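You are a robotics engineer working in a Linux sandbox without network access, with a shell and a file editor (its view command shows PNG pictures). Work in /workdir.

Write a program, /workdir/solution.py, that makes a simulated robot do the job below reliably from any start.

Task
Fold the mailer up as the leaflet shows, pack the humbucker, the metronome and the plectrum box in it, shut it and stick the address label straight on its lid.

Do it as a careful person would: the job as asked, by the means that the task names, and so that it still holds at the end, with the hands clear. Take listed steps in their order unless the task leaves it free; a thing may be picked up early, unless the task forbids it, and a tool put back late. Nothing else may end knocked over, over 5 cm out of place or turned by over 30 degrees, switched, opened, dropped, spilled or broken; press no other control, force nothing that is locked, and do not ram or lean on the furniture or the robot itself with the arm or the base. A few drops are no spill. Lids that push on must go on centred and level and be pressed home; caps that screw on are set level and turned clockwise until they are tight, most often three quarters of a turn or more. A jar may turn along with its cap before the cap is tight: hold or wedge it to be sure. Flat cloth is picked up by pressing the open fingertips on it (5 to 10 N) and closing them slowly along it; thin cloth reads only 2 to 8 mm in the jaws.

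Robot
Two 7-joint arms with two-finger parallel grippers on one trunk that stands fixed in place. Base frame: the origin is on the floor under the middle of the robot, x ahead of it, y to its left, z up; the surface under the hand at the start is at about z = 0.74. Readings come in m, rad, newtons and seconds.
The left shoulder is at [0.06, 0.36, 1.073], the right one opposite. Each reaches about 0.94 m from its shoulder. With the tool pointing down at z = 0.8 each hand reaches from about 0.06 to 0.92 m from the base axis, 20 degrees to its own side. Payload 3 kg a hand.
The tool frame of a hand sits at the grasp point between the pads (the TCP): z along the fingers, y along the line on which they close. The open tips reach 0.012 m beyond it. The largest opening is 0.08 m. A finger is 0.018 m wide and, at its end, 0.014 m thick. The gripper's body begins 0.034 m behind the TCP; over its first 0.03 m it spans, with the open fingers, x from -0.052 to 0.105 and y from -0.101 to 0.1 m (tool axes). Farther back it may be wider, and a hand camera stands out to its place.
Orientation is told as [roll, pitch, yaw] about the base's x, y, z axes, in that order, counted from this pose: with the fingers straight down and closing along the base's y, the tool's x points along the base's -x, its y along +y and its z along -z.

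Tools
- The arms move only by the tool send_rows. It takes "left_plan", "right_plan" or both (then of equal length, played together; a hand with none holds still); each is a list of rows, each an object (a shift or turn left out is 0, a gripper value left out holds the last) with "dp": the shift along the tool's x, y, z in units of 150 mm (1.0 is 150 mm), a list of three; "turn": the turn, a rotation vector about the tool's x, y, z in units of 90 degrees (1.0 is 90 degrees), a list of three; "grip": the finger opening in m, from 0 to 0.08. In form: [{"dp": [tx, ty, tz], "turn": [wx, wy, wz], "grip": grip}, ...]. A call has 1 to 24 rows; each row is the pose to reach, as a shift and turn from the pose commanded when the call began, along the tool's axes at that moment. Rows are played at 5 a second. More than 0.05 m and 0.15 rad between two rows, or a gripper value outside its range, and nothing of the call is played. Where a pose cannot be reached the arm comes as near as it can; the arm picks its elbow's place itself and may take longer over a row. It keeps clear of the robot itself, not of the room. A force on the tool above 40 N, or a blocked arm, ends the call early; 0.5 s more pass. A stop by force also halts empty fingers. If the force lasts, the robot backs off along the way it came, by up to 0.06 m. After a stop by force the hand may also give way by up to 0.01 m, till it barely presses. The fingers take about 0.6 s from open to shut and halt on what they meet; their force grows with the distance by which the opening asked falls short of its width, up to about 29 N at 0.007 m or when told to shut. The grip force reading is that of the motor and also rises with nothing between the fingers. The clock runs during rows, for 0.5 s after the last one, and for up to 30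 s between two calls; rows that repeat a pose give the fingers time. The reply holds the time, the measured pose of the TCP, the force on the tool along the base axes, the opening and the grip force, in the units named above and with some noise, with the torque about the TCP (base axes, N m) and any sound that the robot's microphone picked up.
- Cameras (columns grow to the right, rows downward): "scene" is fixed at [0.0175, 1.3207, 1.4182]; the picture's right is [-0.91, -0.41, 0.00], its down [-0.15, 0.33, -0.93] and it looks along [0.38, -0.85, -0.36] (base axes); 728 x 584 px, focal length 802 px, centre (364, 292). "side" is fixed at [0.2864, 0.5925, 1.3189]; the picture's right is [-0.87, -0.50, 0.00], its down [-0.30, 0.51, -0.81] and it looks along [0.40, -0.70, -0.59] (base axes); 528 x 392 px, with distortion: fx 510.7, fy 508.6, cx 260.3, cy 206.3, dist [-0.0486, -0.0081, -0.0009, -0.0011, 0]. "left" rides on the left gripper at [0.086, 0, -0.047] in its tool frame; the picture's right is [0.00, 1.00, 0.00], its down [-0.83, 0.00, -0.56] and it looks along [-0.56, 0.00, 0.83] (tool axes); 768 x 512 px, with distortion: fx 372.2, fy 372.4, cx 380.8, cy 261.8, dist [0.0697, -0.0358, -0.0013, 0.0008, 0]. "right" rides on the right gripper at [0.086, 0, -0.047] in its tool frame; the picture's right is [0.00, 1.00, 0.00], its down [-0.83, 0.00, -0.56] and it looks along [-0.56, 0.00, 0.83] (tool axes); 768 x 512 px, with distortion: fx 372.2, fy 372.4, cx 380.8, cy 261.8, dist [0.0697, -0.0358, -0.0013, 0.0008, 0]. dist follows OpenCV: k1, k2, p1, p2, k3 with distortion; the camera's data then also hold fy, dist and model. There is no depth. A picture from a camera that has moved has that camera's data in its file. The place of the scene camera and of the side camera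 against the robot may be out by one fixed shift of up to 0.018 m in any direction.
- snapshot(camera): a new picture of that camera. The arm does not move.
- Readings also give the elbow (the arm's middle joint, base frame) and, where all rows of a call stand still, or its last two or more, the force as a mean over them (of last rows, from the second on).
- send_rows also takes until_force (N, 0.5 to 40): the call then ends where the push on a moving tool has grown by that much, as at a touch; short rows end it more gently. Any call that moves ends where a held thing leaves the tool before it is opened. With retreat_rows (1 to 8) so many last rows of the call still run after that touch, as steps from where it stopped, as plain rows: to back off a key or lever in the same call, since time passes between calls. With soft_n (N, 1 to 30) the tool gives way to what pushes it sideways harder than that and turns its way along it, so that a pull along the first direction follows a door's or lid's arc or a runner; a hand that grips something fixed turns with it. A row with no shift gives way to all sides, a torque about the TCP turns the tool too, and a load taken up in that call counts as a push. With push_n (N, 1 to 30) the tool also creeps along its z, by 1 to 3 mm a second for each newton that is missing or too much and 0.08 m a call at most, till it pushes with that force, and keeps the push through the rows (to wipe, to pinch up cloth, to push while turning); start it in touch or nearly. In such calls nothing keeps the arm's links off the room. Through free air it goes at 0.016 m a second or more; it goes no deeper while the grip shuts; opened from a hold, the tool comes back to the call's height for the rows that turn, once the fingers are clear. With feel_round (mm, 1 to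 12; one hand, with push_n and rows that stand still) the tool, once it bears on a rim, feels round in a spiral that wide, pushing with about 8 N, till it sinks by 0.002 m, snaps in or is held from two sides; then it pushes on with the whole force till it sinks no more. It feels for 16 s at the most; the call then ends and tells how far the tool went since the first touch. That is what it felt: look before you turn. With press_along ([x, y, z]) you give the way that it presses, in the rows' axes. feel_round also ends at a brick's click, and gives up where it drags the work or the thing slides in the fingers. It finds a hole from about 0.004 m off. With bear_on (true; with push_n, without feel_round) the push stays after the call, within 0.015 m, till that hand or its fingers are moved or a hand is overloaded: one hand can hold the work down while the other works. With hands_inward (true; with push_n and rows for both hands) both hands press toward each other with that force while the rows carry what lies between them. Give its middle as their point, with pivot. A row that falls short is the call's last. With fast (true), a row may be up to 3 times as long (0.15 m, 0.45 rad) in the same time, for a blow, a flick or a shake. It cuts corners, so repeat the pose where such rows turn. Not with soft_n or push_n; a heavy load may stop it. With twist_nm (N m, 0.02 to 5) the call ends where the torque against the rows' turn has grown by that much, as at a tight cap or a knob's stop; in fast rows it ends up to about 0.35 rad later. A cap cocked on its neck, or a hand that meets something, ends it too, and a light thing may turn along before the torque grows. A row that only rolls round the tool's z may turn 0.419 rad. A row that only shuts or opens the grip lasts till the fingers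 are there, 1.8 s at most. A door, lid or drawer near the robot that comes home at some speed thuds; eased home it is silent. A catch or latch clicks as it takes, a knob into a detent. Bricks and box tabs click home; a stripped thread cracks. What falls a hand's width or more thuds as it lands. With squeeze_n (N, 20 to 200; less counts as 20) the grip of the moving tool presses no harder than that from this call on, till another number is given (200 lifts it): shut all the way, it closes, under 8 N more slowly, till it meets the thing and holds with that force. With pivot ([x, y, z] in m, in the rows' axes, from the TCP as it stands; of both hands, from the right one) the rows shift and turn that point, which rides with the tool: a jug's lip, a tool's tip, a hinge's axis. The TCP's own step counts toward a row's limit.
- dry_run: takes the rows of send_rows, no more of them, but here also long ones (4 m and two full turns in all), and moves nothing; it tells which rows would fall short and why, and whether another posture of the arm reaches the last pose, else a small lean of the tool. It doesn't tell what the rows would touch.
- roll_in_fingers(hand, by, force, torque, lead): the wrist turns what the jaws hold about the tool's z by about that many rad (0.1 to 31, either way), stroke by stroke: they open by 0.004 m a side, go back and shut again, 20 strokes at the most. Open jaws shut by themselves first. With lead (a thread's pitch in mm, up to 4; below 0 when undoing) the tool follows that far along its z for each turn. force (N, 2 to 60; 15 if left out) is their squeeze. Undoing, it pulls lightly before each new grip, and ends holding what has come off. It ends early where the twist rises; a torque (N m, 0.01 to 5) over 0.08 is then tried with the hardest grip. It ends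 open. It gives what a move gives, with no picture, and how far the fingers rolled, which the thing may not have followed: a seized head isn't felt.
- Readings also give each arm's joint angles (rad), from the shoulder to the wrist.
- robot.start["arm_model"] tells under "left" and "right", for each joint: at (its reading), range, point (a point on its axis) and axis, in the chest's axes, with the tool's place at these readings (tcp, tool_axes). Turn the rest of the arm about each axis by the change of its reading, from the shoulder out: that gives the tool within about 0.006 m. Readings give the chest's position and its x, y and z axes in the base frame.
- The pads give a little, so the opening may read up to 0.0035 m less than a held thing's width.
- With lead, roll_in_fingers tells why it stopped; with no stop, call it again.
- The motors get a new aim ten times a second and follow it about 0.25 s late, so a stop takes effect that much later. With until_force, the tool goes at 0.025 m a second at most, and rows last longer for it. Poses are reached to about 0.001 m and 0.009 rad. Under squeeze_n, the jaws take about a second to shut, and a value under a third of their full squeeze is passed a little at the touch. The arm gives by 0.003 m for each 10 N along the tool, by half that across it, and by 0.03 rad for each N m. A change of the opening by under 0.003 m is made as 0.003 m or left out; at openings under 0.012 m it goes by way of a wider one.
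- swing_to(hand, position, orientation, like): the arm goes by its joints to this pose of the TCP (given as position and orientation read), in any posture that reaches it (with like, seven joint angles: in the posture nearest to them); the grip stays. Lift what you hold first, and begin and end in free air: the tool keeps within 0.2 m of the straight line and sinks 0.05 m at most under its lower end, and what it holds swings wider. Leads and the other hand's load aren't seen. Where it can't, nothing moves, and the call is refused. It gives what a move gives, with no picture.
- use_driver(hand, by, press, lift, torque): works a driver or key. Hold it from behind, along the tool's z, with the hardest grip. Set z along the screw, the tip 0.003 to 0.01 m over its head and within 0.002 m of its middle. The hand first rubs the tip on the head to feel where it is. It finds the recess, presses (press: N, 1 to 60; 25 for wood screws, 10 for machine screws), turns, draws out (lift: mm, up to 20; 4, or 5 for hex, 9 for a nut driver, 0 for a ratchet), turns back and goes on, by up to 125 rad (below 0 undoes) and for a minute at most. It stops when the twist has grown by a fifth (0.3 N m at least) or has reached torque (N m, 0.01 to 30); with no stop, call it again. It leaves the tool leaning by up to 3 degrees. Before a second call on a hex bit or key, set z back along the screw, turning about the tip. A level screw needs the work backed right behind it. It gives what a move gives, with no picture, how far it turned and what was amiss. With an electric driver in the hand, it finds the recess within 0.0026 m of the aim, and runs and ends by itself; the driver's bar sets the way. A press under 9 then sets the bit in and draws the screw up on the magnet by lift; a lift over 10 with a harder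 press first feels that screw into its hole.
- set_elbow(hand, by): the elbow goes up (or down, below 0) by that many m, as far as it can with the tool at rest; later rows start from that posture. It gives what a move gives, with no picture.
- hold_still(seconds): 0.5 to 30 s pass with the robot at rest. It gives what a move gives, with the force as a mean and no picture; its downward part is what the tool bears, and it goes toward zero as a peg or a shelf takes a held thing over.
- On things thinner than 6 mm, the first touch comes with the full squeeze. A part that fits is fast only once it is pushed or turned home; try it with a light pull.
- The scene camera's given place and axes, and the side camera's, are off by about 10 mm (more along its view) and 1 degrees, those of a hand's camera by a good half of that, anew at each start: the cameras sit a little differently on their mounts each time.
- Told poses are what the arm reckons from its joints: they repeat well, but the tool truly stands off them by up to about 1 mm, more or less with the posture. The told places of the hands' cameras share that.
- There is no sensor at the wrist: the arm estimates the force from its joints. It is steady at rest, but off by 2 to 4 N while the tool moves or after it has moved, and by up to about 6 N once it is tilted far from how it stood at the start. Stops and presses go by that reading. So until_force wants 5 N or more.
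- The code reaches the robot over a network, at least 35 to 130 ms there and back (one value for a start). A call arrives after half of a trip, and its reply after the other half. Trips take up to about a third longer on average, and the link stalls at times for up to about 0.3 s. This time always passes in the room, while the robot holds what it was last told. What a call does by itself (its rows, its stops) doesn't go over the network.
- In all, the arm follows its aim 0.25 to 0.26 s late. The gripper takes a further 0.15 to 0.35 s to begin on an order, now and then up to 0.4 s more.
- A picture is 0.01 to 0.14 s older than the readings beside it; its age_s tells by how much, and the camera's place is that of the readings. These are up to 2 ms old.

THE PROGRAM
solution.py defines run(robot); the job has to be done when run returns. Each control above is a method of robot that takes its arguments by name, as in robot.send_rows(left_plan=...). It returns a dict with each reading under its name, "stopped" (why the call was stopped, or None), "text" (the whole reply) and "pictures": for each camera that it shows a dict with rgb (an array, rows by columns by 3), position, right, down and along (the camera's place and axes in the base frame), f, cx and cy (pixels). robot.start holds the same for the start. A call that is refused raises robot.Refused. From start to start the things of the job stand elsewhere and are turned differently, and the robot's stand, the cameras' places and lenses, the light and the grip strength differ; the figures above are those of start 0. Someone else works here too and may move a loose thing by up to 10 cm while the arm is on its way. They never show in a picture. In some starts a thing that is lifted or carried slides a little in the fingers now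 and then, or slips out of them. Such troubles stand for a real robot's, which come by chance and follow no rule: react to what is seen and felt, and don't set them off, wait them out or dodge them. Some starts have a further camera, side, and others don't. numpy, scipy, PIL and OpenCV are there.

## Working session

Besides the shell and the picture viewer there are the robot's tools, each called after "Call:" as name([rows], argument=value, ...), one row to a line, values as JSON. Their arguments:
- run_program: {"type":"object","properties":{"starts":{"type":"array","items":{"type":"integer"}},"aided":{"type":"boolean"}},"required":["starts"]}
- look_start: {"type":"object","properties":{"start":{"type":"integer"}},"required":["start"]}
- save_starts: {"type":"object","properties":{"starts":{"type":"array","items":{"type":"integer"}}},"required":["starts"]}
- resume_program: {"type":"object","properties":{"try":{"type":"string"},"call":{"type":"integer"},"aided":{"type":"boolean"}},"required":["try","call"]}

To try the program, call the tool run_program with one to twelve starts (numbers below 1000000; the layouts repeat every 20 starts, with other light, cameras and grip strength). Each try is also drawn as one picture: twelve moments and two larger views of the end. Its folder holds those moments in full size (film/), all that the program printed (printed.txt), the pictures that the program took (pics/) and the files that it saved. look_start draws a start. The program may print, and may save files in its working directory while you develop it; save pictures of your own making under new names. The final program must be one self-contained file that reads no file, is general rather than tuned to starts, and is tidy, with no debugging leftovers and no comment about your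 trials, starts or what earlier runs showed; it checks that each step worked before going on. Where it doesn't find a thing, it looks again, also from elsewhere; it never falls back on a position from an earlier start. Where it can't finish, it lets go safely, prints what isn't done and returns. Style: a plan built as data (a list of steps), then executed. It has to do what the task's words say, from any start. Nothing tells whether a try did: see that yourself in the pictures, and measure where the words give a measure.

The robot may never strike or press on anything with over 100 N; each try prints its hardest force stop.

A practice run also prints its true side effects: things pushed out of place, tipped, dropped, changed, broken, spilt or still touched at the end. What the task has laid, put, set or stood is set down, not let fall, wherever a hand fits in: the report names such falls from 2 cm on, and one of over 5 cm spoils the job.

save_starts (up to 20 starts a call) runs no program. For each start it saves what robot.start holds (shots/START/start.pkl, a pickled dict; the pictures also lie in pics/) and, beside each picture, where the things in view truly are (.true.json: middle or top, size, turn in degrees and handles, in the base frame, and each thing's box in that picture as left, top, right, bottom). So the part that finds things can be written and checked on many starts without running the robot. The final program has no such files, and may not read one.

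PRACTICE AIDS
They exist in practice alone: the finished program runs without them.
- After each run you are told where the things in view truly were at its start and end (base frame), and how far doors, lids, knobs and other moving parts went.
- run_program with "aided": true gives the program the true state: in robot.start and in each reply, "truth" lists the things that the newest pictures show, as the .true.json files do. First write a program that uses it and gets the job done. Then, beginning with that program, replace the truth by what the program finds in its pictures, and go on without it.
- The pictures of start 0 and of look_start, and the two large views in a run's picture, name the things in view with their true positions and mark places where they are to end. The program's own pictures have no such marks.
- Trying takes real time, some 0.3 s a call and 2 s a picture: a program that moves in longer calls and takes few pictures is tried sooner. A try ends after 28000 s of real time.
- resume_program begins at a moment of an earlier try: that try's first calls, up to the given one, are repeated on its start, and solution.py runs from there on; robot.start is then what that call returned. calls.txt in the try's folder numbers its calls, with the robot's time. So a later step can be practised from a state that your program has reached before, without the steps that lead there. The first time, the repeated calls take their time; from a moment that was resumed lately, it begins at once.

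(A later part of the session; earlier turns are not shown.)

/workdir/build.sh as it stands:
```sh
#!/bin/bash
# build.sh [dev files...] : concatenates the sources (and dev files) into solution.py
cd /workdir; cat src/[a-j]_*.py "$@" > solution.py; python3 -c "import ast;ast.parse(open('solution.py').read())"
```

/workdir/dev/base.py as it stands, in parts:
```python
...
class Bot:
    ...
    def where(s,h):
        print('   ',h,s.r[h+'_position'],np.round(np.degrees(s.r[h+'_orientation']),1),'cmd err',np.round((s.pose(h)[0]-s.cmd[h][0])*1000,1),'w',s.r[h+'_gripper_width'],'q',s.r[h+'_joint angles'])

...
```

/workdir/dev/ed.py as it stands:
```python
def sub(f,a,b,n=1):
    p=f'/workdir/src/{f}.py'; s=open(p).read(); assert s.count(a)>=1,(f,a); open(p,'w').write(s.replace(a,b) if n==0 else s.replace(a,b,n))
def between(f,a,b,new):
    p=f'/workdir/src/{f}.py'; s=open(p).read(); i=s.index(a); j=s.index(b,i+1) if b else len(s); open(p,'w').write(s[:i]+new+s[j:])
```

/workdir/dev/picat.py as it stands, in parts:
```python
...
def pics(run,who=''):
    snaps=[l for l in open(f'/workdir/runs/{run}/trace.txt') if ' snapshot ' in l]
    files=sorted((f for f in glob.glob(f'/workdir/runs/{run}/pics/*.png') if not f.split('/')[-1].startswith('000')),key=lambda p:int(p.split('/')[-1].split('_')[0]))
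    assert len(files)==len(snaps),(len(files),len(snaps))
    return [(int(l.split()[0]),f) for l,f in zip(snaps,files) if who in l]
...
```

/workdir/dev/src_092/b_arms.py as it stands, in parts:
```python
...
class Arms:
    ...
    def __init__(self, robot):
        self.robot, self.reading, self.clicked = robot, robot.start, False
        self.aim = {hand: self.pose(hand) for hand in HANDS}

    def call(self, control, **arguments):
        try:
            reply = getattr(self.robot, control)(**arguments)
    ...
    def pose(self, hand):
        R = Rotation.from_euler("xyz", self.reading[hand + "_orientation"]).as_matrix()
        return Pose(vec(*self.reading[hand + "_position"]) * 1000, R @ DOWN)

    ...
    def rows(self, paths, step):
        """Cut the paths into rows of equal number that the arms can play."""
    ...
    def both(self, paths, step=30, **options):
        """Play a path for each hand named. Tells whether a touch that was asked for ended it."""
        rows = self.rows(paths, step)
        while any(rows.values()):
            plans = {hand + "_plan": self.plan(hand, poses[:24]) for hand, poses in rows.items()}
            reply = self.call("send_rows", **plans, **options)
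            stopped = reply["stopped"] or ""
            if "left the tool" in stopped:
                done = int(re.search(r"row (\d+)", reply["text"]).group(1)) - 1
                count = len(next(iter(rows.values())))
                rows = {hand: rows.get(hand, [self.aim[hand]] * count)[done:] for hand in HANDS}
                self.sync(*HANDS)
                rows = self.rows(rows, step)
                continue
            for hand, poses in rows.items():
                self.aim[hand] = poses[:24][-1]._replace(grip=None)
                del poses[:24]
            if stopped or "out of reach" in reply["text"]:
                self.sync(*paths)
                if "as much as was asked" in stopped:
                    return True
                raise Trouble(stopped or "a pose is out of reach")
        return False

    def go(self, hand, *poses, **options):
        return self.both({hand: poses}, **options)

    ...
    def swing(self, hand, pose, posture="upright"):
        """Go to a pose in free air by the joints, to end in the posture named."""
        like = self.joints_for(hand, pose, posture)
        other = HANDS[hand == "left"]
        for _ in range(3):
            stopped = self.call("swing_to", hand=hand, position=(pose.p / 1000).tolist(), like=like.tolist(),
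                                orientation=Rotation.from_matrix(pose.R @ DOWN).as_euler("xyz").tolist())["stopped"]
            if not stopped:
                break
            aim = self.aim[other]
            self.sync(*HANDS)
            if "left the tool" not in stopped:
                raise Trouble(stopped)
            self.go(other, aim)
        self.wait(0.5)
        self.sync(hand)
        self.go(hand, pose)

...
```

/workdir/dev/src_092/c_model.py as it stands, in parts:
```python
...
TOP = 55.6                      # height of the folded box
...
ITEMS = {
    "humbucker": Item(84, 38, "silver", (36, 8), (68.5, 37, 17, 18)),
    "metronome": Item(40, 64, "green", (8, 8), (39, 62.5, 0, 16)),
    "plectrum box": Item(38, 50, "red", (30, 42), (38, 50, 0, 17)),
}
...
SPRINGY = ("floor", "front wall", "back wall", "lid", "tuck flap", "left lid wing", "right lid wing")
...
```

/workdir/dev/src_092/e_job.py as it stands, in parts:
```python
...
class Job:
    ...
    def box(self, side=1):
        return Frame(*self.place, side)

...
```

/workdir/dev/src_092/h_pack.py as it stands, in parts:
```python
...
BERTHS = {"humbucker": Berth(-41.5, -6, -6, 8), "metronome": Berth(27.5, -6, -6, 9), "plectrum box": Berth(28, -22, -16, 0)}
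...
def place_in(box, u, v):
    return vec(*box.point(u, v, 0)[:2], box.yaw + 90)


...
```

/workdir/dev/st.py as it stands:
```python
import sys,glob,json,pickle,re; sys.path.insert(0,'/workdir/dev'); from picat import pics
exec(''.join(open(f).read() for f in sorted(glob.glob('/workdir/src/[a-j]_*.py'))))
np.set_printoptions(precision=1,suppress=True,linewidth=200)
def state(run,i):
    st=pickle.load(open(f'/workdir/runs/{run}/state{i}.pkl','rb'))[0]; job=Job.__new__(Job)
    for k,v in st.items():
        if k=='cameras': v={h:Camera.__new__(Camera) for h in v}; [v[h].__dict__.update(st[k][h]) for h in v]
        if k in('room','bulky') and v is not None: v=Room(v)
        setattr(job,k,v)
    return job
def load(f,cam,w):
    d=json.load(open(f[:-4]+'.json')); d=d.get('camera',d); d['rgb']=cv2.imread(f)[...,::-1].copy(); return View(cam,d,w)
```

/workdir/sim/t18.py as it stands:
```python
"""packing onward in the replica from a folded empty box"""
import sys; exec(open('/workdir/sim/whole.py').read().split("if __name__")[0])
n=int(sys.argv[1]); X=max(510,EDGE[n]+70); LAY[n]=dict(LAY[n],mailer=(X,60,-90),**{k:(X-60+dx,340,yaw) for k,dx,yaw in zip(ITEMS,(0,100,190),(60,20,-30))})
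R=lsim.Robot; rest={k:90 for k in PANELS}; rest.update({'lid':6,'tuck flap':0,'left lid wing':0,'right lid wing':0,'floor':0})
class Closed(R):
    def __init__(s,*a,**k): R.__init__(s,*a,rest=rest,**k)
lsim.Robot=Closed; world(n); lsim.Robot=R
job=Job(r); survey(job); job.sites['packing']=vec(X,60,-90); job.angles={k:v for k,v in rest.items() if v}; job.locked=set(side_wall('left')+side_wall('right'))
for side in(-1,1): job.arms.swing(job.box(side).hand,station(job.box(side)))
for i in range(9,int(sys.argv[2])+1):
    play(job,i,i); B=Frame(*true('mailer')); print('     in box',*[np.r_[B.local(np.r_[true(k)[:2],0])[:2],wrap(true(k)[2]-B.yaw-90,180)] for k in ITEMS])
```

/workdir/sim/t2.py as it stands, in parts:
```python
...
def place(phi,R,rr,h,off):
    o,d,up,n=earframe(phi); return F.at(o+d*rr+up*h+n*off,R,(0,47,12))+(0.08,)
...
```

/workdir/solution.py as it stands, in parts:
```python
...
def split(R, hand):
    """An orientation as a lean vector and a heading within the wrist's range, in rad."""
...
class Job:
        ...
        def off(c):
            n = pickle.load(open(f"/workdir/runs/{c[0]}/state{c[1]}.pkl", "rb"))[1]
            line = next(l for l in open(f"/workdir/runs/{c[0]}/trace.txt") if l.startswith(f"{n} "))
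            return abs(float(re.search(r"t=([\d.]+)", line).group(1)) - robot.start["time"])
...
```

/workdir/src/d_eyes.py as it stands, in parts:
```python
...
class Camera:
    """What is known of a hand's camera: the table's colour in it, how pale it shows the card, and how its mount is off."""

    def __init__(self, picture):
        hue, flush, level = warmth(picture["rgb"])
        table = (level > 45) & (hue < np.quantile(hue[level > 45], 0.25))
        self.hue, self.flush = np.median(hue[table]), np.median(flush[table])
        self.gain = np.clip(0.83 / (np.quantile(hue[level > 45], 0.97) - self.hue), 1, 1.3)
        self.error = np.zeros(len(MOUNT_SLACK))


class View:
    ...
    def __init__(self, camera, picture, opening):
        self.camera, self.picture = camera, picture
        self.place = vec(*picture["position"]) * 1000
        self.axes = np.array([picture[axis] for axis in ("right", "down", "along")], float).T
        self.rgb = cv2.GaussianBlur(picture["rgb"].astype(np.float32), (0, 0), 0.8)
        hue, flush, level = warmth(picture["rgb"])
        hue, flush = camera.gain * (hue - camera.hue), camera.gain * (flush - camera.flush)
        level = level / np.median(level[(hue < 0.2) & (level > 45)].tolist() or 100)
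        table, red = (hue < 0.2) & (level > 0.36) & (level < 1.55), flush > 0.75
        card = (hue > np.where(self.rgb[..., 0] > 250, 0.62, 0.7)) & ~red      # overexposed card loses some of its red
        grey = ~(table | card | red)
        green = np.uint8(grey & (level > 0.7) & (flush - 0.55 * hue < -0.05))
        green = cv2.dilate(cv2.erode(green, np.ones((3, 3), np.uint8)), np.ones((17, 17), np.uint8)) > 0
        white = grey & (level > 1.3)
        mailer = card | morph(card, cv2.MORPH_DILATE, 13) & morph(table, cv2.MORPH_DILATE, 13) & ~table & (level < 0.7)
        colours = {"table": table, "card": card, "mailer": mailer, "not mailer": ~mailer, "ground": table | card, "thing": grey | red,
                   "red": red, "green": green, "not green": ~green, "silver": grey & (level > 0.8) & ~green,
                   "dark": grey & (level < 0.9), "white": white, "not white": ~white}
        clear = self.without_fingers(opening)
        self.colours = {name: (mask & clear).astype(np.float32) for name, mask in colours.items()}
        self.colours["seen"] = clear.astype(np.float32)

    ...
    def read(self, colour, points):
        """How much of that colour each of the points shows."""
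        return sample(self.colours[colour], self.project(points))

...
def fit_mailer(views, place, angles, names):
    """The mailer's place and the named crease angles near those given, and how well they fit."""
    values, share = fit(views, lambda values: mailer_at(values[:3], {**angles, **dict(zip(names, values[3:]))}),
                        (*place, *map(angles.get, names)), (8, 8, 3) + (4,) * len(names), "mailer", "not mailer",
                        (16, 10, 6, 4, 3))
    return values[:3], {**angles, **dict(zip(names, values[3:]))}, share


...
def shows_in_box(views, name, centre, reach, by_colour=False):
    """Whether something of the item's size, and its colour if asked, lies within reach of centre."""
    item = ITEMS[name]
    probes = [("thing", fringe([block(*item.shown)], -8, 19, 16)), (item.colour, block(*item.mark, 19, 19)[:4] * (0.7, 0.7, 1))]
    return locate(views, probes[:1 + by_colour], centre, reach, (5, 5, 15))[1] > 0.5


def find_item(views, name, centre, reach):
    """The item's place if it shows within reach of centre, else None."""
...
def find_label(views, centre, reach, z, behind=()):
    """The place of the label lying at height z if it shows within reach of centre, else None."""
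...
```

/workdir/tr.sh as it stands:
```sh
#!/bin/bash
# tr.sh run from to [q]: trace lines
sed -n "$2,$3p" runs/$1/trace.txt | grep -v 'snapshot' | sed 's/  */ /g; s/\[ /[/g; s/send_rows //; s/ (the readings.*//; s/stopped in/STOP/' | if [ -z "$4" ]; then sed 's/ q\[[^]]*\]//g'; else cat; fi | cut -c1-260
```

View /tmp/m.png

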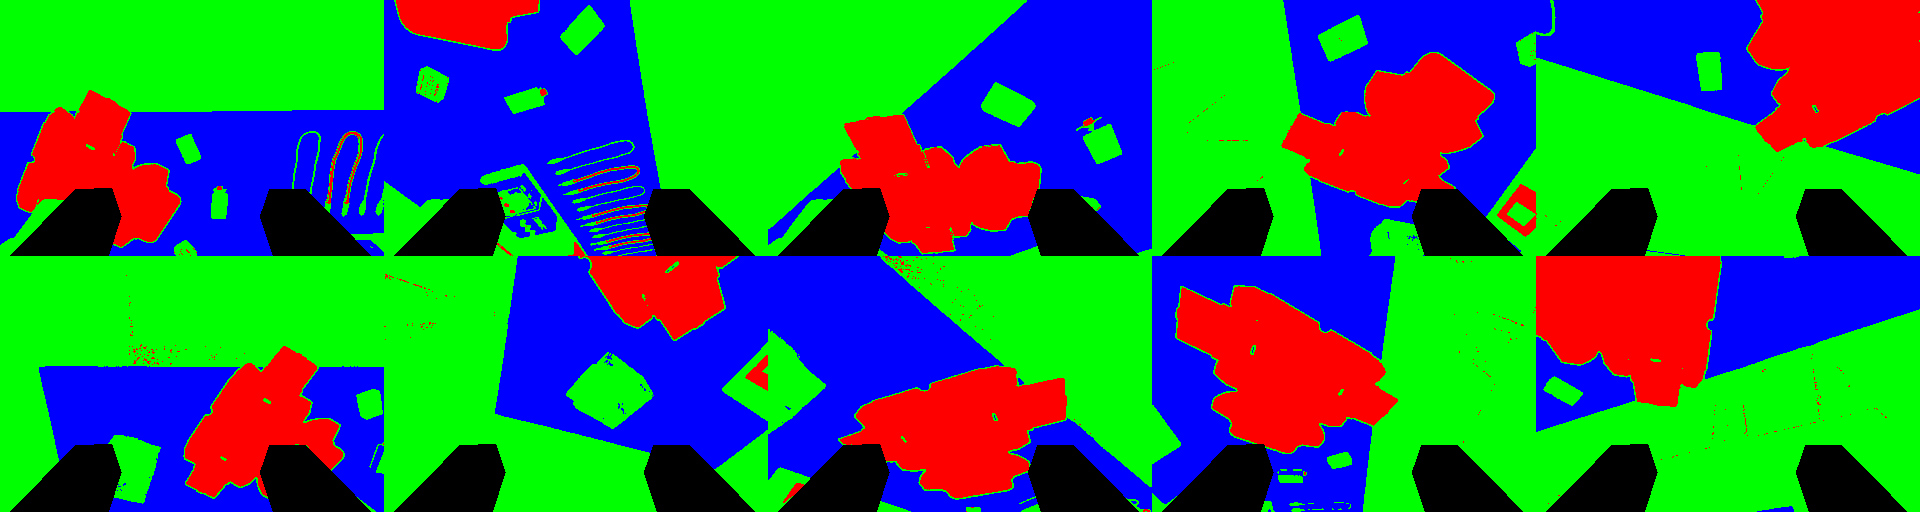

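```bash
cd /workdir; cat > /tmp/e3.py <<'EOF'
exec(open('dev/ed.py').read())
sub('b_arms','''        self.aim = {hand: self.pose(hand) for hand in HANDS}

    def call''','''        self.aim = {hand: self.pose(hand) for hand in HANDS}
        self.bears = dict.fromkeys(HANDS, False)    # whether the robot keeps up a push of that hand by itself

    def call''')
sub('b_arms','''        rows = self.rows(paths, step)
        while''','''        rows = self.rows(paths, step)
        self.bears.update(dict.fromkeys(paths, "bear_on" in options))
        while''')
sub('b_arms','''                rows = {hand: rows.get(hand, [self.aim[hand]] * count)[done:] for hand in HANDS}
''','''                rows = {hand: rows.get(hand, [self.aim[hand]] * count)[done:]
                        for hand in HANDS if hand in paths or not self.bears[hand]}
''')
sub('b_arms','''            self.go(other, aim)
''','''            if not self.bears[other]:
                self.go(other, aim)
''')
EOF
python /tmp/e3.py; cat dev/picat.py dev/who.py
for r in runs/09[12]_start*; do grep -H "shut_lid: stopped" $r/printed.txt | cut -c1-110; done
./tr.sh 092_start244 743 752 | cut -c1-150; ./tr.sh 092_start241 665 672 | cut -c1-150
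```

```text
"""picat.py run hand-or-* 'who substring' : lists the pictures taken by calls whose trace line holds the substring"""
import sys,glob,re
def pics(run,who=''):
    snaps=[l for l in open(f'/workdir/runs/{run}/trace.txt') if ' snapshot ' in l]
    files=sorted((f for f in glob.glob(f'/workdir/runs/{run}/pics/*.png') if not f.split('/')[-1].startswith('000')),key=lambda p:int(p.split('/')[-1].split('_')[0]))
    assert len(files)==len(snaps),(len(files),len(snaps))
    return [(int(l.split()[0]),f) for l,f in zip(snaps,files) if who in l]
if __name__=='__main__': print(*pics(*sys.argv[1:]),sep='\n')
import sys,glob,os
who=sys.argv[1]; out=[]
for s in sys.argv[2:]:
    run='runs/'+s
    snaps=[l for l in open(run+'/trace.txt').read().split('\n') if ' snapshot ' in l]
    files=sorted(f for f in glob.glob(run+'/pics/*.png') if not os.path.basename(f).startswith('000'))
    out+=[f for l,f in zip(snaps,files) if who in l]
print(' '.join(out))
runs/091_start222/printed.txt:   [602] shut_lid: stopped in row 1 (right hand): the held thing left the tool; 
runs/091_start222/printed.txt:   [604] shut_lid: stopped in row 1 (right hand): the held thing left the tool; 
runs/091_start222/printed.txt:   [606] shut_lid: stopped in row 1 (right hand): the held thing left the tool; 
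runs/091_start227/printed.txt:   [586] shut_lid: stopped in row 1 (right hand): the held thing left the tool; 
runs/091_start229/printed.txt:   [606] shut_lid: stopped in row 2 (right hand): the held thing left the tool; 
runs/091_start229/printed.txt:   [608] shut_lid: stopped in row 1 (right hand): the held thing left the tool; 
runs/091_start229/printed.txt:   [610] shut_lid: stopped in row 1 (right hand): the held thing left the tool; 
runs/091_start231/printed.txt:   [579] shut_lid: stopped in row 1 (right hand): the held thing left the tool; 
runs/091_start232/printed.txt:   [562] shut_lid: stopped in row 1 (right hand): the held thing left the tool; 
runs/091_start233/printed.txt:   [637] shut_lid: stopped in row 1 (right hand): the held thing left the tool; 
runs/091_start233/printed.txt:   [640] shut_lid: stopped in row 1 (right hand): the held thing left the tool; 
runs/091_start234/printed.txt:   [545] shut_lid: stopped in row 1 (right hand): the held thing left the tool; 
runs/091_start235/printed.txt:   [643] shut_lid: stopped in row 1 (right hand): the held thing left the tool; 
runs/091_start235/printed.txt:   [645] shut_lid: stopped in row 1 (right hand): the held thing left the tool; 
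runs/091_start237/printed.txt:   [602] shut_lid: stopped in row 1 (right hand): the held thing left the tool; 
runs/091_start238/printed.txt:   [553] shut_lid: stopped in row 2 (right hand): the held thing left the tool; 
runs/091_start238/printed.txt:   [555] shut_lid: stopped in row 1 (right hand): the held thing left the tool; 
runs/091_start239/printed.txt:   [582] shut_lid: stopped in row 1 (right hand): the held thing left the tool; 
runs/092_start241/printed.txt:   [667] shut_lid: stopped in row 1 (right hand): the held thing left the tool; 
runs/092_start243/printed.txt:   [733] shut_lid: stopped in row 2 (right hand): the held thing left the tool; 
runs/092_start243/printed.txt:   [735] shut_lid: stopped in row 1 (left hand): the force on the tool passed it
runs/092_start244/printed.txt:   [745] shut_lid: stopped in row 1 (right hand): the held thing left the tool; 
743 shut_lid t=1264.0 L p[512.8 160.7 805.7] F[0.4 -1.3 21.2] w68.0 R p[479. 60.5 826.8] F[-1.3 -1.6 2.5] w39.7 
744 shut_lid t=1265.6 L p[512.9 160.7 805.6] F[-0.2 -0.7 22.3] w68.0 R p[477.4 60.6 821.9] F[1.9 0.4 3.2] w38.6 
745 shut_lid t=1267.4 L p[512.9 160.7 805.6] F[0.3 -0.8 21.6] w68.0 R p[473.2 60.4 819.2] F[-0.8 0.1 2.2] w35.9 STOP row 1 (right hand): the held thin
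746 shut_lid t=1268.7 L p[512.3 161. 805.6] F[4.4 -6.5 27.4] w67.2 R p[473.6 60.2 818.1] F[-1.8 0.5 4.1] w36.5 
747 shut_lid t=1270.2 L p[512. 161.2 805.6] F[4.5 -6.5 27.2] w67.2 R p[472.5 60.6 816.6] F[0.9 2.5 3.6] w35.9 
748 shut_lid t=1271.6 L p[511.9 161.3 805.5] F[3.9 -5.6 27.6] w67.2 R p[472.4 60.5 817.8] F[4.1 0.2 7.8] w35.4 
749 shut_lid t=1272.8 L p[511.4 162.3 805.8] F[1.5 -4.3 29.4] w67.8 R p[462.1 60.8 819.3] F[8.5 -0.1 8.8] w61.3 
750 shut_lid t=1274.1 L p[511.4 162.7 805.8] F[0.9 -3.6 29. ] w67.8 R p[461.8 61. 820.8] F[9.9 -3.6 16.8] w61.6 
751 shut_lid t=1275.6 L p[510.9 163.3 805.7] F[-0.9 -2.4 31. ] w68.0 R p[450.7 60.2 806.3] F[-1.2 -1.5 2.9] w69.9 
752 hold_still shut_lid/wait t=1281.2 L p[510.9 163.5 805.7] F[-1. -2.3 30.7] w68.0 R p[451.2 60.2 806. ] F[1.9 -0.9 0.5] w60.2 
665 shut_lid t=1126.8 L p[526.2 159.4 806.4] F[-1.1 -1.2 22.1] w68.1 R p[492.6 58.7 827.9] F[-1.4 0.5 2.5] w39.2 
666 shut_lid t=1128.5 L p[526.4 159.5 806.2] F[-0.2 -1.2 22. ] w68.1 R p[489.2 59. 822. ] F[-1.5 3.2 1.5] w38.1 
667 shut_lid t=1130.0 L p[526.4 159.5 806.2] F[-0.4 -0.9 21.8] w68.1 R p[487.4 58.7 819.3] F[3.1 2. 0.7] w34.4 STOP row 1 (right hand): the held thing
668 shut_lid t=1130.8 L p[526.4 161.5 806.5] F[-0.7 -4.3 33.6] w68.1 R p[486.5 58.8 817.8] F[3.4 1.6 0. ] w34.4 
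669 shut_lid t=1131.6 L p[525.9 161.7 806.5] F[-1.4 -3. 33.7] w68.1 R p[482.8 59.1 814.5] F[1.6 2.5 2.4] w34.0 
670 shut_lid t=1132.5 L p[525.6 162.1 806.7] F[-1.3 -2.6 33.3] w68.1 R p[480.5 59.2 813.6] F[0.6 2.7 -0.1] w33.3 
671 shut_lid t=1133.7 L p[525.7 161.9 806.7] F[-1.8 -2.6 33.3] w68.1 R p[468.8 59.8 814.9] F[0.9 3.4 2. ] w60.3 
672 shut_lid t=1134.7 L p[525.8 161.9 806.7] F[-1.6 -2.6 33. ] w68.1 R p[465.2 60.5 809.5] F[0.6 1.5 2. ] w60.3 
```

```bash
cd /workdir; for r in runs/092_start24[134] runs/091_start22[2479]; do grep -B1 -A2 "lock_end.*held thing" $r/trace.txt | sed 's/  */ /g; s/ q\[[^]]*\]//g; s/send_rows //; s/fold_end.//; s/stopped in/STOP/; s/: the held.*//' | cut -c1-140; echo; done | head -70
cat > /tmp/reg.py <<'EOF'
exec(open('dev/st.py').read())
def pic(f):
    d=json.load(open(f[:-4]+'.json')); d=d.get('camera',d); d['rgb']=cv2.imread(f)[...,::-1].copy(); return d
for run in sys.argv[1:]:
    allp=pics(run); gains={h:Camera(pic(f)).gain for h,(n,f) in zip(HANDS,allp[:2])}; looks=pics(run,'look/'); row=[]
    for i in (3,4,5,6,8,9,11,13,15,16,17,18):
        job=state(run,i); n=pickle.load(open(f'/workdir/runs/{run}/state{i}.pkl','rb'))[1]
        two=[f for k,f in looks if k<=n][-2:]; out=[]
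        for g in (0,1):
            for h in HANDS: job.cameras[h].gain=gains[h] if g else 1
            views=[load(f,job.cameras['left' if 'left' in f else 'right'],80) for f in two]
            out.append(fit_mailer(views,job.place,job.angles,[k for k in job.angles if k in SPRINGY]))
        row.append(f"{i}:{out[0][2]:.2f}/{out[1][2]:.2f}({np.abs(out[0][0]-out[1][0]).max():.1f})")
    print(run,gains,*row,flush=True)
    job=state(run,19)
    for h in HANDS: job.cameras[h].gain=gains[h]
    f=pics(run,'find_label_on_lid')[-1][1]; print('   label',find_label([load(f,job.cameras['right'],80)],job.place,(60,30,45),TOP))
    fs=[f for k,f in pics(run,'is_packed')]; box=job.box()
    print('   packed',[[bool(shows_in_box([load(f,job.cameras['left'],80)],name,place_in(box,BERTHS[name].u,BERTHS[name].stand+BERTHS[name].shift),(10,10,0))) for name in ITEMS] for f in fs])
    for k,f in pics(run,'/sight/')[:8]:
        v=load(f,job.cameras['left'],80); c=v.place+v.axes[:,2]*(750-v.place[2])/v.axes[2,2]
        print('   ',k,[name for name in ITEMS if find_item([v],name,c[:2],(130,130)) is not None],end='')
    print()
EOF
(python /tmp/reg.py 091_start234 092_start241 > /tmp/a.txt 2>&1 &); python /tmp/reg.py 091_start237 091_start229 > /tmp/b.txt 2>&1; sleep 6; cat /tmp/a.txt /tmp/b.txt
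```

```text
270 lock_end/roll_side_wall t=482.8 L p[469.4 187.9 783.2] F[-0.9 1.5 12.1] w3.0 R p[500. 30.5 776.3] F[-0.8 3.5 5.8] w21.1 
271 lock_end t=485.9 L p[469.4 185.8 783.5] F[-1.7 1. -1.5] w2.6 R p[498.9 24. 773.8] F[0.8 2.1 0.4] w13.7 STOP row 10 (right hand)
272 lock_end t=486.9 L p[469.7 186. 783.5] F[-3.6 -2.6 12.7] w2.6 R p[499. 24.1 774. ] F[-1.1 6.1 -2.3] w13.7 
273 lock_end t=488.5 L p[470.1 187.3 783.6] F[-1. 0.2 -1.7] w3.0 R p[500.6 24.5 772.8] F[0.2 1. 0.5] w14.1 STOP row 4 (right hand)
274 lock_end t=490.7 L p[470.1 187.4 783.4] F[-0.6 -0.4 13.2] w3.0 R p[500.6 25.4 762.9] F[ 0.9 -3.2 3.8] w10.7 heard: click
275 lock_end t=492.7 L p[470.1 187.5 783.4] F[-0.3 1.1 12.9] w3.0 R p[499.4 -24.5 865.8] F[0.4 1.4 0.5] w29.6 

224 lock_end/roll_side_wall t=398.1 L p[479.5 104.1 774.8] F[ 0.6 -1.1 -0.1] w20.4 R p[449.7 -53. 783.1] F[-2.7 -2.1 12.9] w2.7 
225 lock_end/square_up t=399.6 L p[479.5 106.1 769.5] F[ 1. 0.6 -2.2] w15.3 R p[449.6 -52.5 783.1] F[-0.2 0.3 0.8] w2.7 STOP row 4 (left han
226 lock_end/square_up t=400.8 L p[480.6 105.7 765.2] F[-1.7 1.8 7.2] w15.3 R p[449.9 -52.5 783. ] F[-1.6 -1.2 13.4] w2.7 
227 lock_end/square_up/leave_front_wall t=401.8 L p[480.7 105.7 765.1] F[-2. 1.5 7.3] w15.3 R p[449.2 -52.4 783.4] F[2. 0.9 0.3] w2.7 
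--
306 lock_end/roll_side_wall t=536.8 L p[429.5 202.8 782.7] F[ 0.3 0.5 10.9] w2.7 R p[461.6 46. 780.8] F[-3. 0.6 18.3] w19.5 
307 lock_end t=540.0 L p[429.6 199.5 783. ] F[-0.5 -2.5 -0.4] w2.7 R p[459.6 36.9 773.2] F[0.2 1.5 2.1] w14.1 STOP row 10 (right hand)
308 lock_end t=541.0 L p[429.9 200.8 782.8] F[ 3.1 -5.7 10.3] w2.7 R p[460.2 37.9 774.5] F[-0.5 2.6 0.9] w14.4 
309 lock_end t=543.5 L p[429.8 202.5 782.8] F[ 1.8 -2.8 9.2] w2.7 R p[460. 41.2 762.6] F[-2.2 -1.5 8.2] w11.7 heard: click

334 lock_end t=604.8 L p[460.7 185.5 783.6] F[ 0.6 -0.7 12.6] w3.0 R p[491.4 25.4 763.6] F[-4.1 -8.3 24.7] w13.5 
335 lock_end t=607.0 L p[460.8 185.8 783.6] F[-0.6 1.4 1.2] w2.7 R p[491. 25.1 763.8] F[ 0.9 -1.3 1.2] w12.4 STOP row 5 (right hand)
336 lock_end t=608.0 L p[460.5 186.4 783.5] F[-0.5 -0.5 1.8] w2.7 R p[490.9 24.7 763.8] F[1.9 0.6 1.5] w12.4 STOP row 2 (right hand)
337 lock_end t=609.0 L p[460.5 186.4 783.5] F[ 0.2 -3.8 15.8] w3.0 R p[490.6 25.7 763.9] F[-1.7 -1.6 5.9] w12.2 
338 lock_end t=610.3 L p[460.2 186.8 783.5] F[-0.7 -2.3 15.4] w2.7 R p[490.1 24.6 763.8] F[-1. -1.6 6. ] w9.2 

335 lock_end/roll_side_wall t=603.8 L p[458.5 187.4 782.7] F[-3.2 1.9 12.5] w2.9 R p[489.5 30. 775.4] F[1. 2.6 4. ] w21.2 
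336 lock_end t=606.9 L p[458.4 185.1 783. ] F[-1.2 -0.1 -1.3] w2.9 R p[489.3 23.7 773.4] F[0.3 1.3 0.1] w13.7 STOP row 10 (right hand)
337 lock_end t=607.9 L p[458.6 185.2 783. ] F[-5.4 -6. 14.1] w2.9 R p[488.7 23.1 774.1] F[ 0.3 5.8 -2.2] w13.7 
338 lock_end t=609.8 L p[459.6 187. 782.6] F[-2.8 -2. 11.8] w2.9 R p[490.8 25.3 765.6] F[ 0.6 -4.2 9.6] w12.2 

341 lock_end t=608.4 L p[459.1 186.1 783.6] F[-0.6 -5.6 13.1] w2.9 R p[488.9 24.6 773.5] F[-2. 7.6 -2.6] w15.4 
342 lock_end t=610.0 L p[459.2 186.8 783.3] F[ 1. -3.3 -1.8] w2.9 R p[490.7 24.2 772. ] F[ 0.4 -0.3 -0.1] w13.9 STOP row 4 (right hand)
343 lock_end t=612.3 L p[459.5 186.7 783.3] F[-0.3 -3.2 11.3] w2.9 R p[490.2 24.6 763.3] F[-1.9 -3.4 5.8] w13.6 
344 lock_end t=613.7 L p[459.5 186.7 783.3] F[-0.2 -3.2 11.8] w2.9 R p[490.3 25. 763.3] F[-3.3 -0.3 12.2] w13.9 

324 lock_end/roll_side_wall t=584.0 L p[429.4 187.8 782.3] F[-1.5 1.1 14. ] w2.9 R p[460.2 30.9 777.9] F[1.8 2.1 6.7] w20.9 
325 lock_end t=587.3 L p[429.7 184.9 782.6] F[-0.9 -0.3 0.2] w2.9 R p[459.6 23.6 774.2] F[4. 1.5 0.2] w13.7 STOP row 10 (right hand)
326 lock_end t=588.4 L p[429.6 185.2 782.6] F[-0.4 -6.3 10.2] w2.9 R p[459.5 23.8 774.7] F[ 3.6 5.6 -1.9] w13.7 
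327 lock_end t=590.5 L p[429.4 187.6 782.3] F[-0.4 -3.5 10.4] w2.9 R p[461. 26.2 764.1] F[ 1.7 -1.3 7.4] w11.9 

260 lock_end/square_up t=465.6 L p[489. 102.9 764.1] F[ 0.9 -1.3 6.2] w16.3 R p[542.4 -17.4 950.6] F[2.9 2. 1.1] w80.0 
261 lock_end/square_up t=467.3 L p[489. 106.4 764.3] F[ 0.6 -0.6 2.1] w12.0 R p[542.9 -17.3 950.6] F[3.2 1. 1. ] w80.0 STOP row 3 (left hand
262 lock_end/square_up t=468.2 L p[490.5 103.9 764.2] F[-0.1 0.8 5.6] w12.3 R p[542.8 -17.4 950.7] F[3.1 1.1 1. ] w80.0 
263 lock_end/square_up t=469.7 L p[490.4 103.5 764.2] F[ 1.6 -1.4 4.5] w9.0 R p[542.9 -17.5 950.6] F[3.7 1.3 0.5] w80.0 

091_start234 {'left': np.float32(1.1085117), 'right': np.float32(1.1212063)} 3:0.95/0.96(0.1) 4:0.88/0.93(0.1) 5:0.91/0.92(0.0) 6:0.92/0.91(0.0) 8:0.86/0.86(0.1) 9:0.92/0.92(0.0) 11:0.83/0.84(0.0) 13:0.87/0.89(0.1) 15:0.81/0.82(0.0) 16:0.92/0.92(0.0) 17:0.93/0.90(0.3) 18:0.86/0.94(0.3)
   label [522.8  45.6 -90.8]
   packed [[True, False, False], [True, True, True], [True, True, True]]
    46 ['metronome', 'plectrum box']    57 ['metronome', 'plectrum box']    62 ['humbucker', 'metronome', 'plectrum box']    74 ['metronome', 'plectrum box']    299 ['humbucker', 'plectrum box']    335 ['metronome', 'plectrum box']    385 ['plectrum box']
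092_start241 {'left': np.float32(1.0478797), 'right': np.float32(1.0656173)} 3:0.98/0.99(0.0) 4:0.93/0.92(0.0) 5:0.95/0.95(0.0) 6:0.92/0.93(0.0) 8:0.93/0.90(0.0) 9:0.93/0.93(0.0) 11:0.93/0.93(0.1) 13:0.88/0.87(0.0) 15:0.87/0.86(0.1) 16:0.91/0.89(0.1) 17:0.92/0.92(0.0) 18:0.87/0.87(0.0)
   label [518.4  41.  -93.1]
   packed [[True, False, False], [False, False, False], [True, True, True]]
    46 ['metronome']    57 ['metronome', 'plectrum box']    62 ['humbucker', 'metronome', 'plectrum box']    73 ['humbucker', 'metronome', 'plectrum box']    296 ['humbucker', 'metronome', 'plectrum box']    342 ['metronome', 'plectrum box']    378 ['metronome', 'plectrum box']    403 ['metronome']
091_start237 {'left': np.float32(1.0630602), 'right': np.float32(1.1012123)} 3:0.89/0.97(0.1) 4:0.85/0.93(0.1) 5:0.89/0.94(0.1) 6:0.93/0.93(0.0) 8:0.88/0.87(0.0) 9:0.86/0.86(0.0) 11:0.84/0.84(0.1) 13:0.84/0.84(0.0) 15:0.87/0.87(0.1) 16:0.91/0.90(0.3) 17:0.93/0.87(0.1) 18:0.87/0.90(0.1)
   label [519.1  52.6 -87.9]
   packed [[True, False, False], [True, True, True], [True, True, True]]
    46 ['humbucker', 'metronome']    58 ['metronome', 'plectrum box']    63 ['humbucker', 'metronome']    74 ['humbucker', 'metronome', 'plectrum box']    79 ['humbucker', 'metronome', 'plectrum box']    91 ['humbucker', 'metronome', 'plectrum box']    371 ['humbucker', 'metronome', 'plectrum box']    402 ['metronome']
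091_start229 {'left': np.float32(1.0461814), 'right': np.float32(1.0608103)} 3:0.94/0.98(0.1) 4:0.82/0.89(0.1) 5:0.87/0.90(0.0) 6:0.93/0.93(0.0) 8:0.87/0.88(0.1) 9:0.83/0.87(0.2) 11:0.85/0.85(0.1) 13:0.82/0.83(0.0) 15:0.85/0.85(0.0) 16:0.92/0.94(0.2) 17:0.94/0.94(0.0) 18:0.89/0.93(0.1)
   label [511.4  43.8 -90.2]
   packed [[True, False, False], [True, True, True], [True, True, True]]
    46 ['humbucker']    57 ['humbucker', 'metronome', 'plectrum box']    62 ['humbucker', 'metronome']    73 ['humbucker', 'metronome']    355 ['humbucker', 'plectrum box']    366 ['humbucker']    369 ['humbucker', 'plectrum box']    397 ['metronome']
```

```bash
cd /workdir; cat > /tmp/e4.py <<'EOF'
exec(open('dev/ed.py').read())
sub('d_eyes','''the table's colour in it, how pale it shows the card, and how its mount is off.''','''the table's colour, the gain that makes up for pale card, its mount's error.''')
sub('d_eyes','''        card = (hue > np.where(self.rgb[..., 0] > 250, 0.62, 0.7)) & ~red      # overexposed card loses some of its red
''','''        overexposed = self.rgb[..., 0] > 250
        card = (hue > np.where(overexposed, 0.62, 0.7)) & ~red
''')
EOF
python /tmp/e4.py; ./build.sh; python - <<'EOF'
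import ast,re,builtins
src=open('/workdir/solution.py').read(); tree=ast.parse(src)
defs=[n.name for n in ast.walk(tree) if isinstance(n,(ast.FunctionDef,ast.ClassDef))]+[t.id for n in tree.body if isinstance(n,ast.Assign) for t in n.targets if isinstance(t,ast.Name)]
print('unused',[d for d in set(defs) if len(re.findall(r'\b'+d+r'\b',src))<2])
g={}; exec(src,g)
stores={n.id for n in ast.walk(tree) if isinstance(n,ast.Name) and isinstance(n.ctx,ast.Store)}|{a.arg for n in ast.walk(tree) if isinstance(n,ast.arguments) for a in n.args+n.kwonlyargs+[x for x in (n.vararg,n.kwarg) if x]}|set(defs)|{n.name for n in ast.walk(tree) if isinstance(n,ast.ExceptHandler)}
print('undefined',{n.id for n in ast.walk(tree) if isinstance(n,ast.Name)}-stores-set(g)-set(dir(builtins)))
print(len(src.split('\n')),max(map(len,src.split('\n'))),re.findall(r'.*(?:open\(|print\(|truth|pickle).*',src))
EOF
timeout 200 python sim/t18.py 1 9; rm -rf dev/src_093; cp -r src dev/src_093
```

```text
unused []
undefined set()
1957 134 ['        print(f"Trouble while trying to {aim}: {trouble}")', '        print("Not done: " + ", ".join(step.aim for step in steps))', '        print("The mailer is packed, shut and labelled.")']
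== 9 pack the humbucker
    True t=65 [520.  60. -90.] fw90 bw90 l6 lfe90 lbe90 low90 lwt90 liw90 rfe90 rbe90 row90 rwt90 riw90 | [523.  101.2  -0.1] [560. 340.  20.] [650. 340. -30.]
     in box [-41.2   3.   -0.1] [-280.   40.   20.] [-280.  130.  -30.]
```

Call:
run_program(starts=[260,262,264,265,266,267,268,269,270,273,276,278])

```text
start 260: the program ran to its end; ended at 1358 s after 851 calls; force stops 0; side effects: none; picture: runs/093_start260/film.png
truly, at the start (base frame, m): mailer middle [0.604, -0.069, 0.741], turned -31.0 degrees; humbucker middle [0.671, 0.275, 0.75], turned 178.0 degrees; mailer inside top [0.606, -0.065, 0.743], turned -31.0 degrees; metronome middle [0.529, 0.202, 0.749], turned 23.0 degrees; plectrum box middle [0.819, 0.192, 0.749], turned 36.0 degrees; address label middle [0.628, -0.329, 0.816], turned -107.0 degrees; label feeder middle [0.679, -0.344, 0.777], turned -107.0 degrees; mailer right front ear middle [0.666, -0.194, 0.741], turned to -0.0 degrees (shut 90.0, open 0.0); mailer front wall middle [0.564, -0.135, 0.741], turned to 0.0 degrees (shut 90.0, open 0.0); mailer right outer wall middle [0.712, -0.132, 0.741], turned to -0.0 degrees (shut 90.0, open 0.0); mailer right wall top middle [0.737, -0.148, 0.741], turned to -0.0 degrees (shut 90.0, open 0.0); mailer right inner wall middle [0.762, -0.162, 0.741], turned to 0.0 degrees (shut 90.0, open 0.0); mailer right back ear middle [0.744, -0.062, 0.741], turned to 0.0 degrees (shut 90.0, open 0.0); mailer left front ear middle [0.464, -0.075, 0.741], turned to -0.0 degrees (shut 90.0, open 0.0); mailer back wall middle [0.644, -0.001, 0.741], turned to -0.0 degrees (shut 90.0, open 0.0); power plug middle [0.687, 0.451, 0.745], turned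 90.0 degrees
truly, at the end (base frame, m): mailer middle [0.522, 0.057, 0.741], turned -89.0 degrees; humbucker middle [0.525, 0.1, 0.753], turned -180.0 degrees; mailer inside top [0.526, 0.057, 0.743], turned -89.0 degrees; metronome middle [0.549, 0.033, 0.752], turned 91.0 degrees; plectrum box middle [0.509, 0.029, 0.752], turned 91.0 degrees; address label middle [0.52, 0.054, 0.794], turned -89.0 degrees; mailer right wall top middle [0.524, -0.038, 0.795], turned to 88.3 degrees (shut 90.0, open 0.0); mailer left wall top middle [0.521, 0.152, 0.794], turned to 93.6 degrees (shut 90.0, open 0.0); mailer right outer wall middle [0.524, -0.041, 0.768], turned to 89.5 degrees (shut 90.0, open 0.0); mailer right lid wing middle [0.525, -0.028, 0.773], turned to 94.7 degrees (shut 90.0, open 0.0); mailer right inner wall middle [0.524, -0.034, 0.769], turned to 90.9 degrees (shut 90.0, open 0.0); mailer left outer wall middle [0.521, 0.156, 0.768], turned to 89.5 degrees (shut 90.0, open 0.0); mailer right front ear middle [0.495, -0.038, 0.767], turned to 89.4 degrees (shut 90.0, open 0.0); mailer left lid wing middle [0.522, 0.143, 0.773], turned to 94.7 degrees (shut 90.0, open 0.0); mailer right back ear middle [0.553, -0.037, 0.766], turned to 89.4 degrees (shut 90.0, open 0.0); mailer left inner wall middle [0.521, 0.149, 0.768], turned to 85.6 degrees (shut 90.0, open 0.0)
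truly, parts that move: mailer right front ear turns from 90 (shut) to 0 (open) degrees: -0 at the start, -0 to 154.9 on the way, 89.4 at the end; mailer front wall turns from 90 (shut) to 0 (open) degrees: 0 at the start, -2.4 to 134.4 on the way, 89.3 at the end; mailer right outer wall turns from 90 (shut) to 0 (open) degrees: -0 at the start, -0 to 90.5 on the way, 89.5 at the end; mailer right wall top turns from 90 (shut) to 0 (open) degrees: -0 at the start, -0 to 99.3 on the way, 88.3 at the end; mailer right inner wall turns from 90 (shut) to 0 (open) degrees: 0 at the start, 0 to 104.5 on the way, 90.9 at the end; mailer right back ear turns from 90 (shut) to 0 (open) degrees: 0 at the start, -1 to 145.4 on the way, 89.4 at the end; mailer left front ear turns from 90 (shut) to 0 (open) degrees: -0 at the start, -0.5 to 146.2 on the way, 89.4 at the end; mailer back wall turns from 90 (shut) to 0 (open) degrees: -0 at the start, -0.4 to 91.3 on the way, 91.1 at the end
Trouble while trying to lay the label on the lid: the label is not in the fingers
Trouble while trying to lay the label on the lid: the label is not in the fingers
Trouble while trying to lay the label on the lid: the label is not in the fingers
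The mailer is packed, shut and labelled.

start 262: the program ran to its end; ended at 1142 s after 688 calls; force stops 0; side effects: none; picture: runs/093_start262/film.png
truly, at the start (base frame, m): mailer middle [0.535, -0.042, 0.741], turned 113.0 degrees; humbucker middle [0.409, 0.287, 0.75], turned -94.0 degrees; mailer inside top [0.531, -0.044, 0.743], turned 113.0 degrees; metronome middle [0.547, 0.25, 0.749], turned -79.0 degrees; plectrum box middle [0.701, 0.053, 0.749], turned -112.0 degrees; address label middle [0.676, -0.323, 0.816], turned -82.0 degrees; mailer right inner wall middle [0.461, 0.127, 0.741], turned to 0.0 degrees (shut 90.0, open 0.0); mailer right wall top middle [0.473, 0.1, 0.741], turned to 0.0 degrees (shut 90.0, open 0.0); mailer right front ear middle [0.558, 0.096, 0.741], turned to -0.0 degrees (shut 90.0, open 0.0); mailer right outer wall middle [0.485, 0.073, 0.741], turned to -0.0 degrees (shut 90.0, open 0.0); power plug middle [0.587, 0.351, 0.745], turned 90.0 degrees; power lead middle [0.475, 0.372, 0.742]; mailer right back ear middle [0.418, 0.035, 0.741], turned to 0.0 degrees (shut 90.0, open 0.0); power plug middle [0.587, 0.393, 0.745], turned 90.0 degrees; mailer left back ear middle [0.511, -0.18, 0.741], turned to 0.0 degrees (shut 90.0, open 0.0); mailer left outer wall middle [0.584, -0.157, 0.741], turned to -0.0 degrees (shut 90.0, open 0.0)
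truly, at the end (base frame, m): mailer middle [0.523, 0.059, 0.741], turned -88.0 degrees; humbucker middle [0.523, 0.107, 0.753], turned 1.0 degrees; mailer inside top [0.527, 0.059, 0.743], turned -88.0 degrees; metronome middle [0.547, 0.033, 0.752], turned -89.0 degrees; plectrum box middle [0.508, 0.031, 0.752], turned -90.0 degrees; address label middle [0.524, 0.041, 0.794], turned -89.0 degrees; mailer right wall top middle [0.525, -0.036, 0.795], turned to 85.7 degrees (shut 90.0, open 0.0); mailer left wall top middle [0.52, 0.154, 0.794], turned to 94.1 degrees (shut 90.0, open 0.0); mailer right outer wall middle [0.526, -0.039, 0.768], turned to 89.5 degrees (shut 90.0, open 0.0); mailer left outer wall middle [0.52, 0.158, 0.768], turned to 89.5 degrees (shut 90.0, open 0.0); mailer left lid wing middle [0.521, 0.145, 0.773], turned to 94.2 degrees (shut 90.0, open 0.0); mailer right lid wing middle [0.526, -0.026, 0.773], turned to 95.1 degrees (shut 90.0, open 0.0); mailer right inner wall middle [0.525, -0.032, 0.769], turned to 93.5 degrees (shut 90.0, open 0.0); mailer left inner wall middle [0.52, 0.151, 0.768], turned to 85.1 degrees (shut 90.0, open 0.0); mailer right front ear middle [0.496, -0.037, 0.767], turned to 89.4 degrees (shut 90.0, open 0.0); mailer left front ear middle [0.491, 0.154, 0.767], turned to 89.4 degrees (shut 90.0, open 0.0)
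truly, parts that move: mailer right inner wall turns from 90 (shut) to 0 (open) degrees: 0 at the start, 0 to 107.3 on the way, 93.5 at the end; mailer right wall top turns from 90 (shut) to 0 (open) degrees: 0 at the start, 0 to 99.5 on the way, 85.7 at the end; mailer right front ear turns from 90 (shut) to 0 (open) degrees: -0 at the start, -0.8 to 151.2 on the way, 89.4 at the end; mailer right outer wall turns from 90 (shut) to 0 (open) degrees: -0 at the start, -0 to 90.5 on the way, 89.5 at the end; mailer right back ear turns from 90 (shut) to 0 (open) degrees: 0 at the start, -1 to 148.3 on the way, 89.4 at the end; mailer left back ear turns from 90 (shut) to 0 (open) degrees: 0 at the start, -5 to 136.4 on the way, 89.4 at the end; mailer left outer wall turns from 90 (shut) to 0 (open) degrees: -0 at the start, -0 to 90.5 on the way, 89.5 at the end; mailer left wall top turns from 90 (shut) to 0 (open) degrees: -0 at the start, -0.4 to 95.3 on the way, 94.1 at the end
The mailer is packed, shut and labelled.

start 264: the program ran to its end; ended at 1156 s after 699 calls; force stops 0; side effects: none; picture: runs/093_start264/film.png
truly, at the start (base frame, m): mailer middle [0.597, -0.07, 0.741], turned 40.0 degrees; humbucker middle [0.501, 0.316, 0.75], turned -64.0 degrees; mailer inside top [0.595, -0.067, 0.743], turned 40.0 degrees; metronome middle [0.687, 0.213, 0.749], turned -113.0 degrees; plectrum box middle [0.584, 0.261, 0.749], turned 143.0 degrees; address label middle [0.523, -0.366, 0.816], turned -119.0 degrees; mailer left front ear middle [0.556, -0.204, 0.741], turned to -0.0 degrees (shut 90.0, open 0.0); label feeder middle [0.569, -0.392, 0.777], turned -119.0 degrees; mailer left outer wall middle [0.501,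 -0.149, 0.741], turned to -0.0 degrees (shut 90.0, open 0.0); mailer left wall top middle [0.478, -0.168, 0.741], turned to -0.0 degrees (shut 90.0, open 0.0); mailer left inner wall middle [0.455, -0.187, 0.741], turned to 0.0 degrees (shut 90.0, open 0.0); mailer front wall middle [0.647, -0.13, 0.741], turned to 0.0 degrees (shut 90.0, open 0.0); mailer right lid wing middle [0.58, 0.117, 0.741], turned to 0.0 degrees (shut 90.0, open 0.0); mailer tuck flap middle [0.452, 0.105, 0.741], turned to -0.0 degrees (shut 90.0, open 0.0); power lead middle [0.525, 0.422, 0.742]; mailer left back ear middle [0.458, -0.085, 0.741], turned to 0.0 degrees (shut 90.0, open 0.0)
truly, at the end (base frame, m): mailer middle [0.513, 0.06, 0.741], turned -91.0 degrees; humbucker middle [0.515, 0.102, 0.753], turned -1.0 degrees; mailer inside top [0.517, 0.06, 0.743], turned -91.0 degrees; metronome middle [0.536, 0.032, 0.752], turned -91.0 degrees; plectrum box middle [0.496, 0.032, 0.752], turned 89.0 degrees; address label middle [0.51, 0.044, 0.794], turned -91.0 degrees; mailer left wall top middle [0.514, 0.155, 0.794], turned to 94.8 degrees (shut 90.0, open 0.0); mailer right wall top middle [0.512, -0.035, 0.794], turned to 90.7 degrees (shut 90.0, open 0.0); mailer left outer wall middle [0.514, 0.158, 0.768], turned to 89.5 degrees (shut 90.0, open 0.0); mailer right outer wall middle [0.512, -0.039, 0.768], turned to 89.5 degrees (shut 90.0, open 0.0); mailer left lid wing middle [0.515, 0.146, 0.773], turned to 92.9 degrees (shut 90.0, open 0.0); mailer right lid wing middle [0.513, -0.025, 0.773], turned to 95.1 degrees (shut 90.0, open 0.0); mailer right inner wall middle [0.512, -0.031, 0.769], turned to 88.6 degrees (shut 90.0, open 0.0); mailer left inner wall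 middle [0.514, 0.151, 0.768], turned to 84.4 degrees (shut 90.0, open 0.0); mailer left front ear middle [0.485, 0.155, 0.767], turned to 89.4 degrees (shut 90.0, open 0.0); mailer right back ear middle [0.541, -0.036, 0.766], turned to 89.4 degrees (shut 90.0, open 0.0)
truly, parts that move: mailer left front ear turns from 90 (shut) to 0 (open) degrees: -0 at the start, -1.2 to 154.4 on the way, 89.4 at the end; mailer left outer wall turns from 90 (shut) to 0 (open) degrees: -0 at the start, -0.1 to 90.6 on the way, 89.5 at the end; mailer left wall top turns from 90 (shut) to 0 (open) degrees: -0 at the start, -0.3 to 95.2 on the way, 94.8 at the end; mailer left inner wall turns from 90 (shut) to 0 (open) degrees: 0 at the start, -0.3 to 108.7 on the way, 84.4 at the end; mailer front wall turns from 90 (shut) to 0 (open) degrees: 0 at the start, -3.3 to 134.7 on the way, 89.3 at the end; mailer right lid wing turns from 90 (shut) to 0 (open) degrees: 0 at the start, 0 to 162.4 on the way, 95.1 at the end; mailer tuck flap turns from 90 (shut) to 0 (open) degrees: -0 at the start, -0.2 to 113.8 on the way, 88 at the end; mailer left back ear turns from 90 (shut) to 0 (open) degrees: 0 at the start, -5 to 137.4 on the way, 89.4 at the end
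The mailer is packed, shut and labelled.

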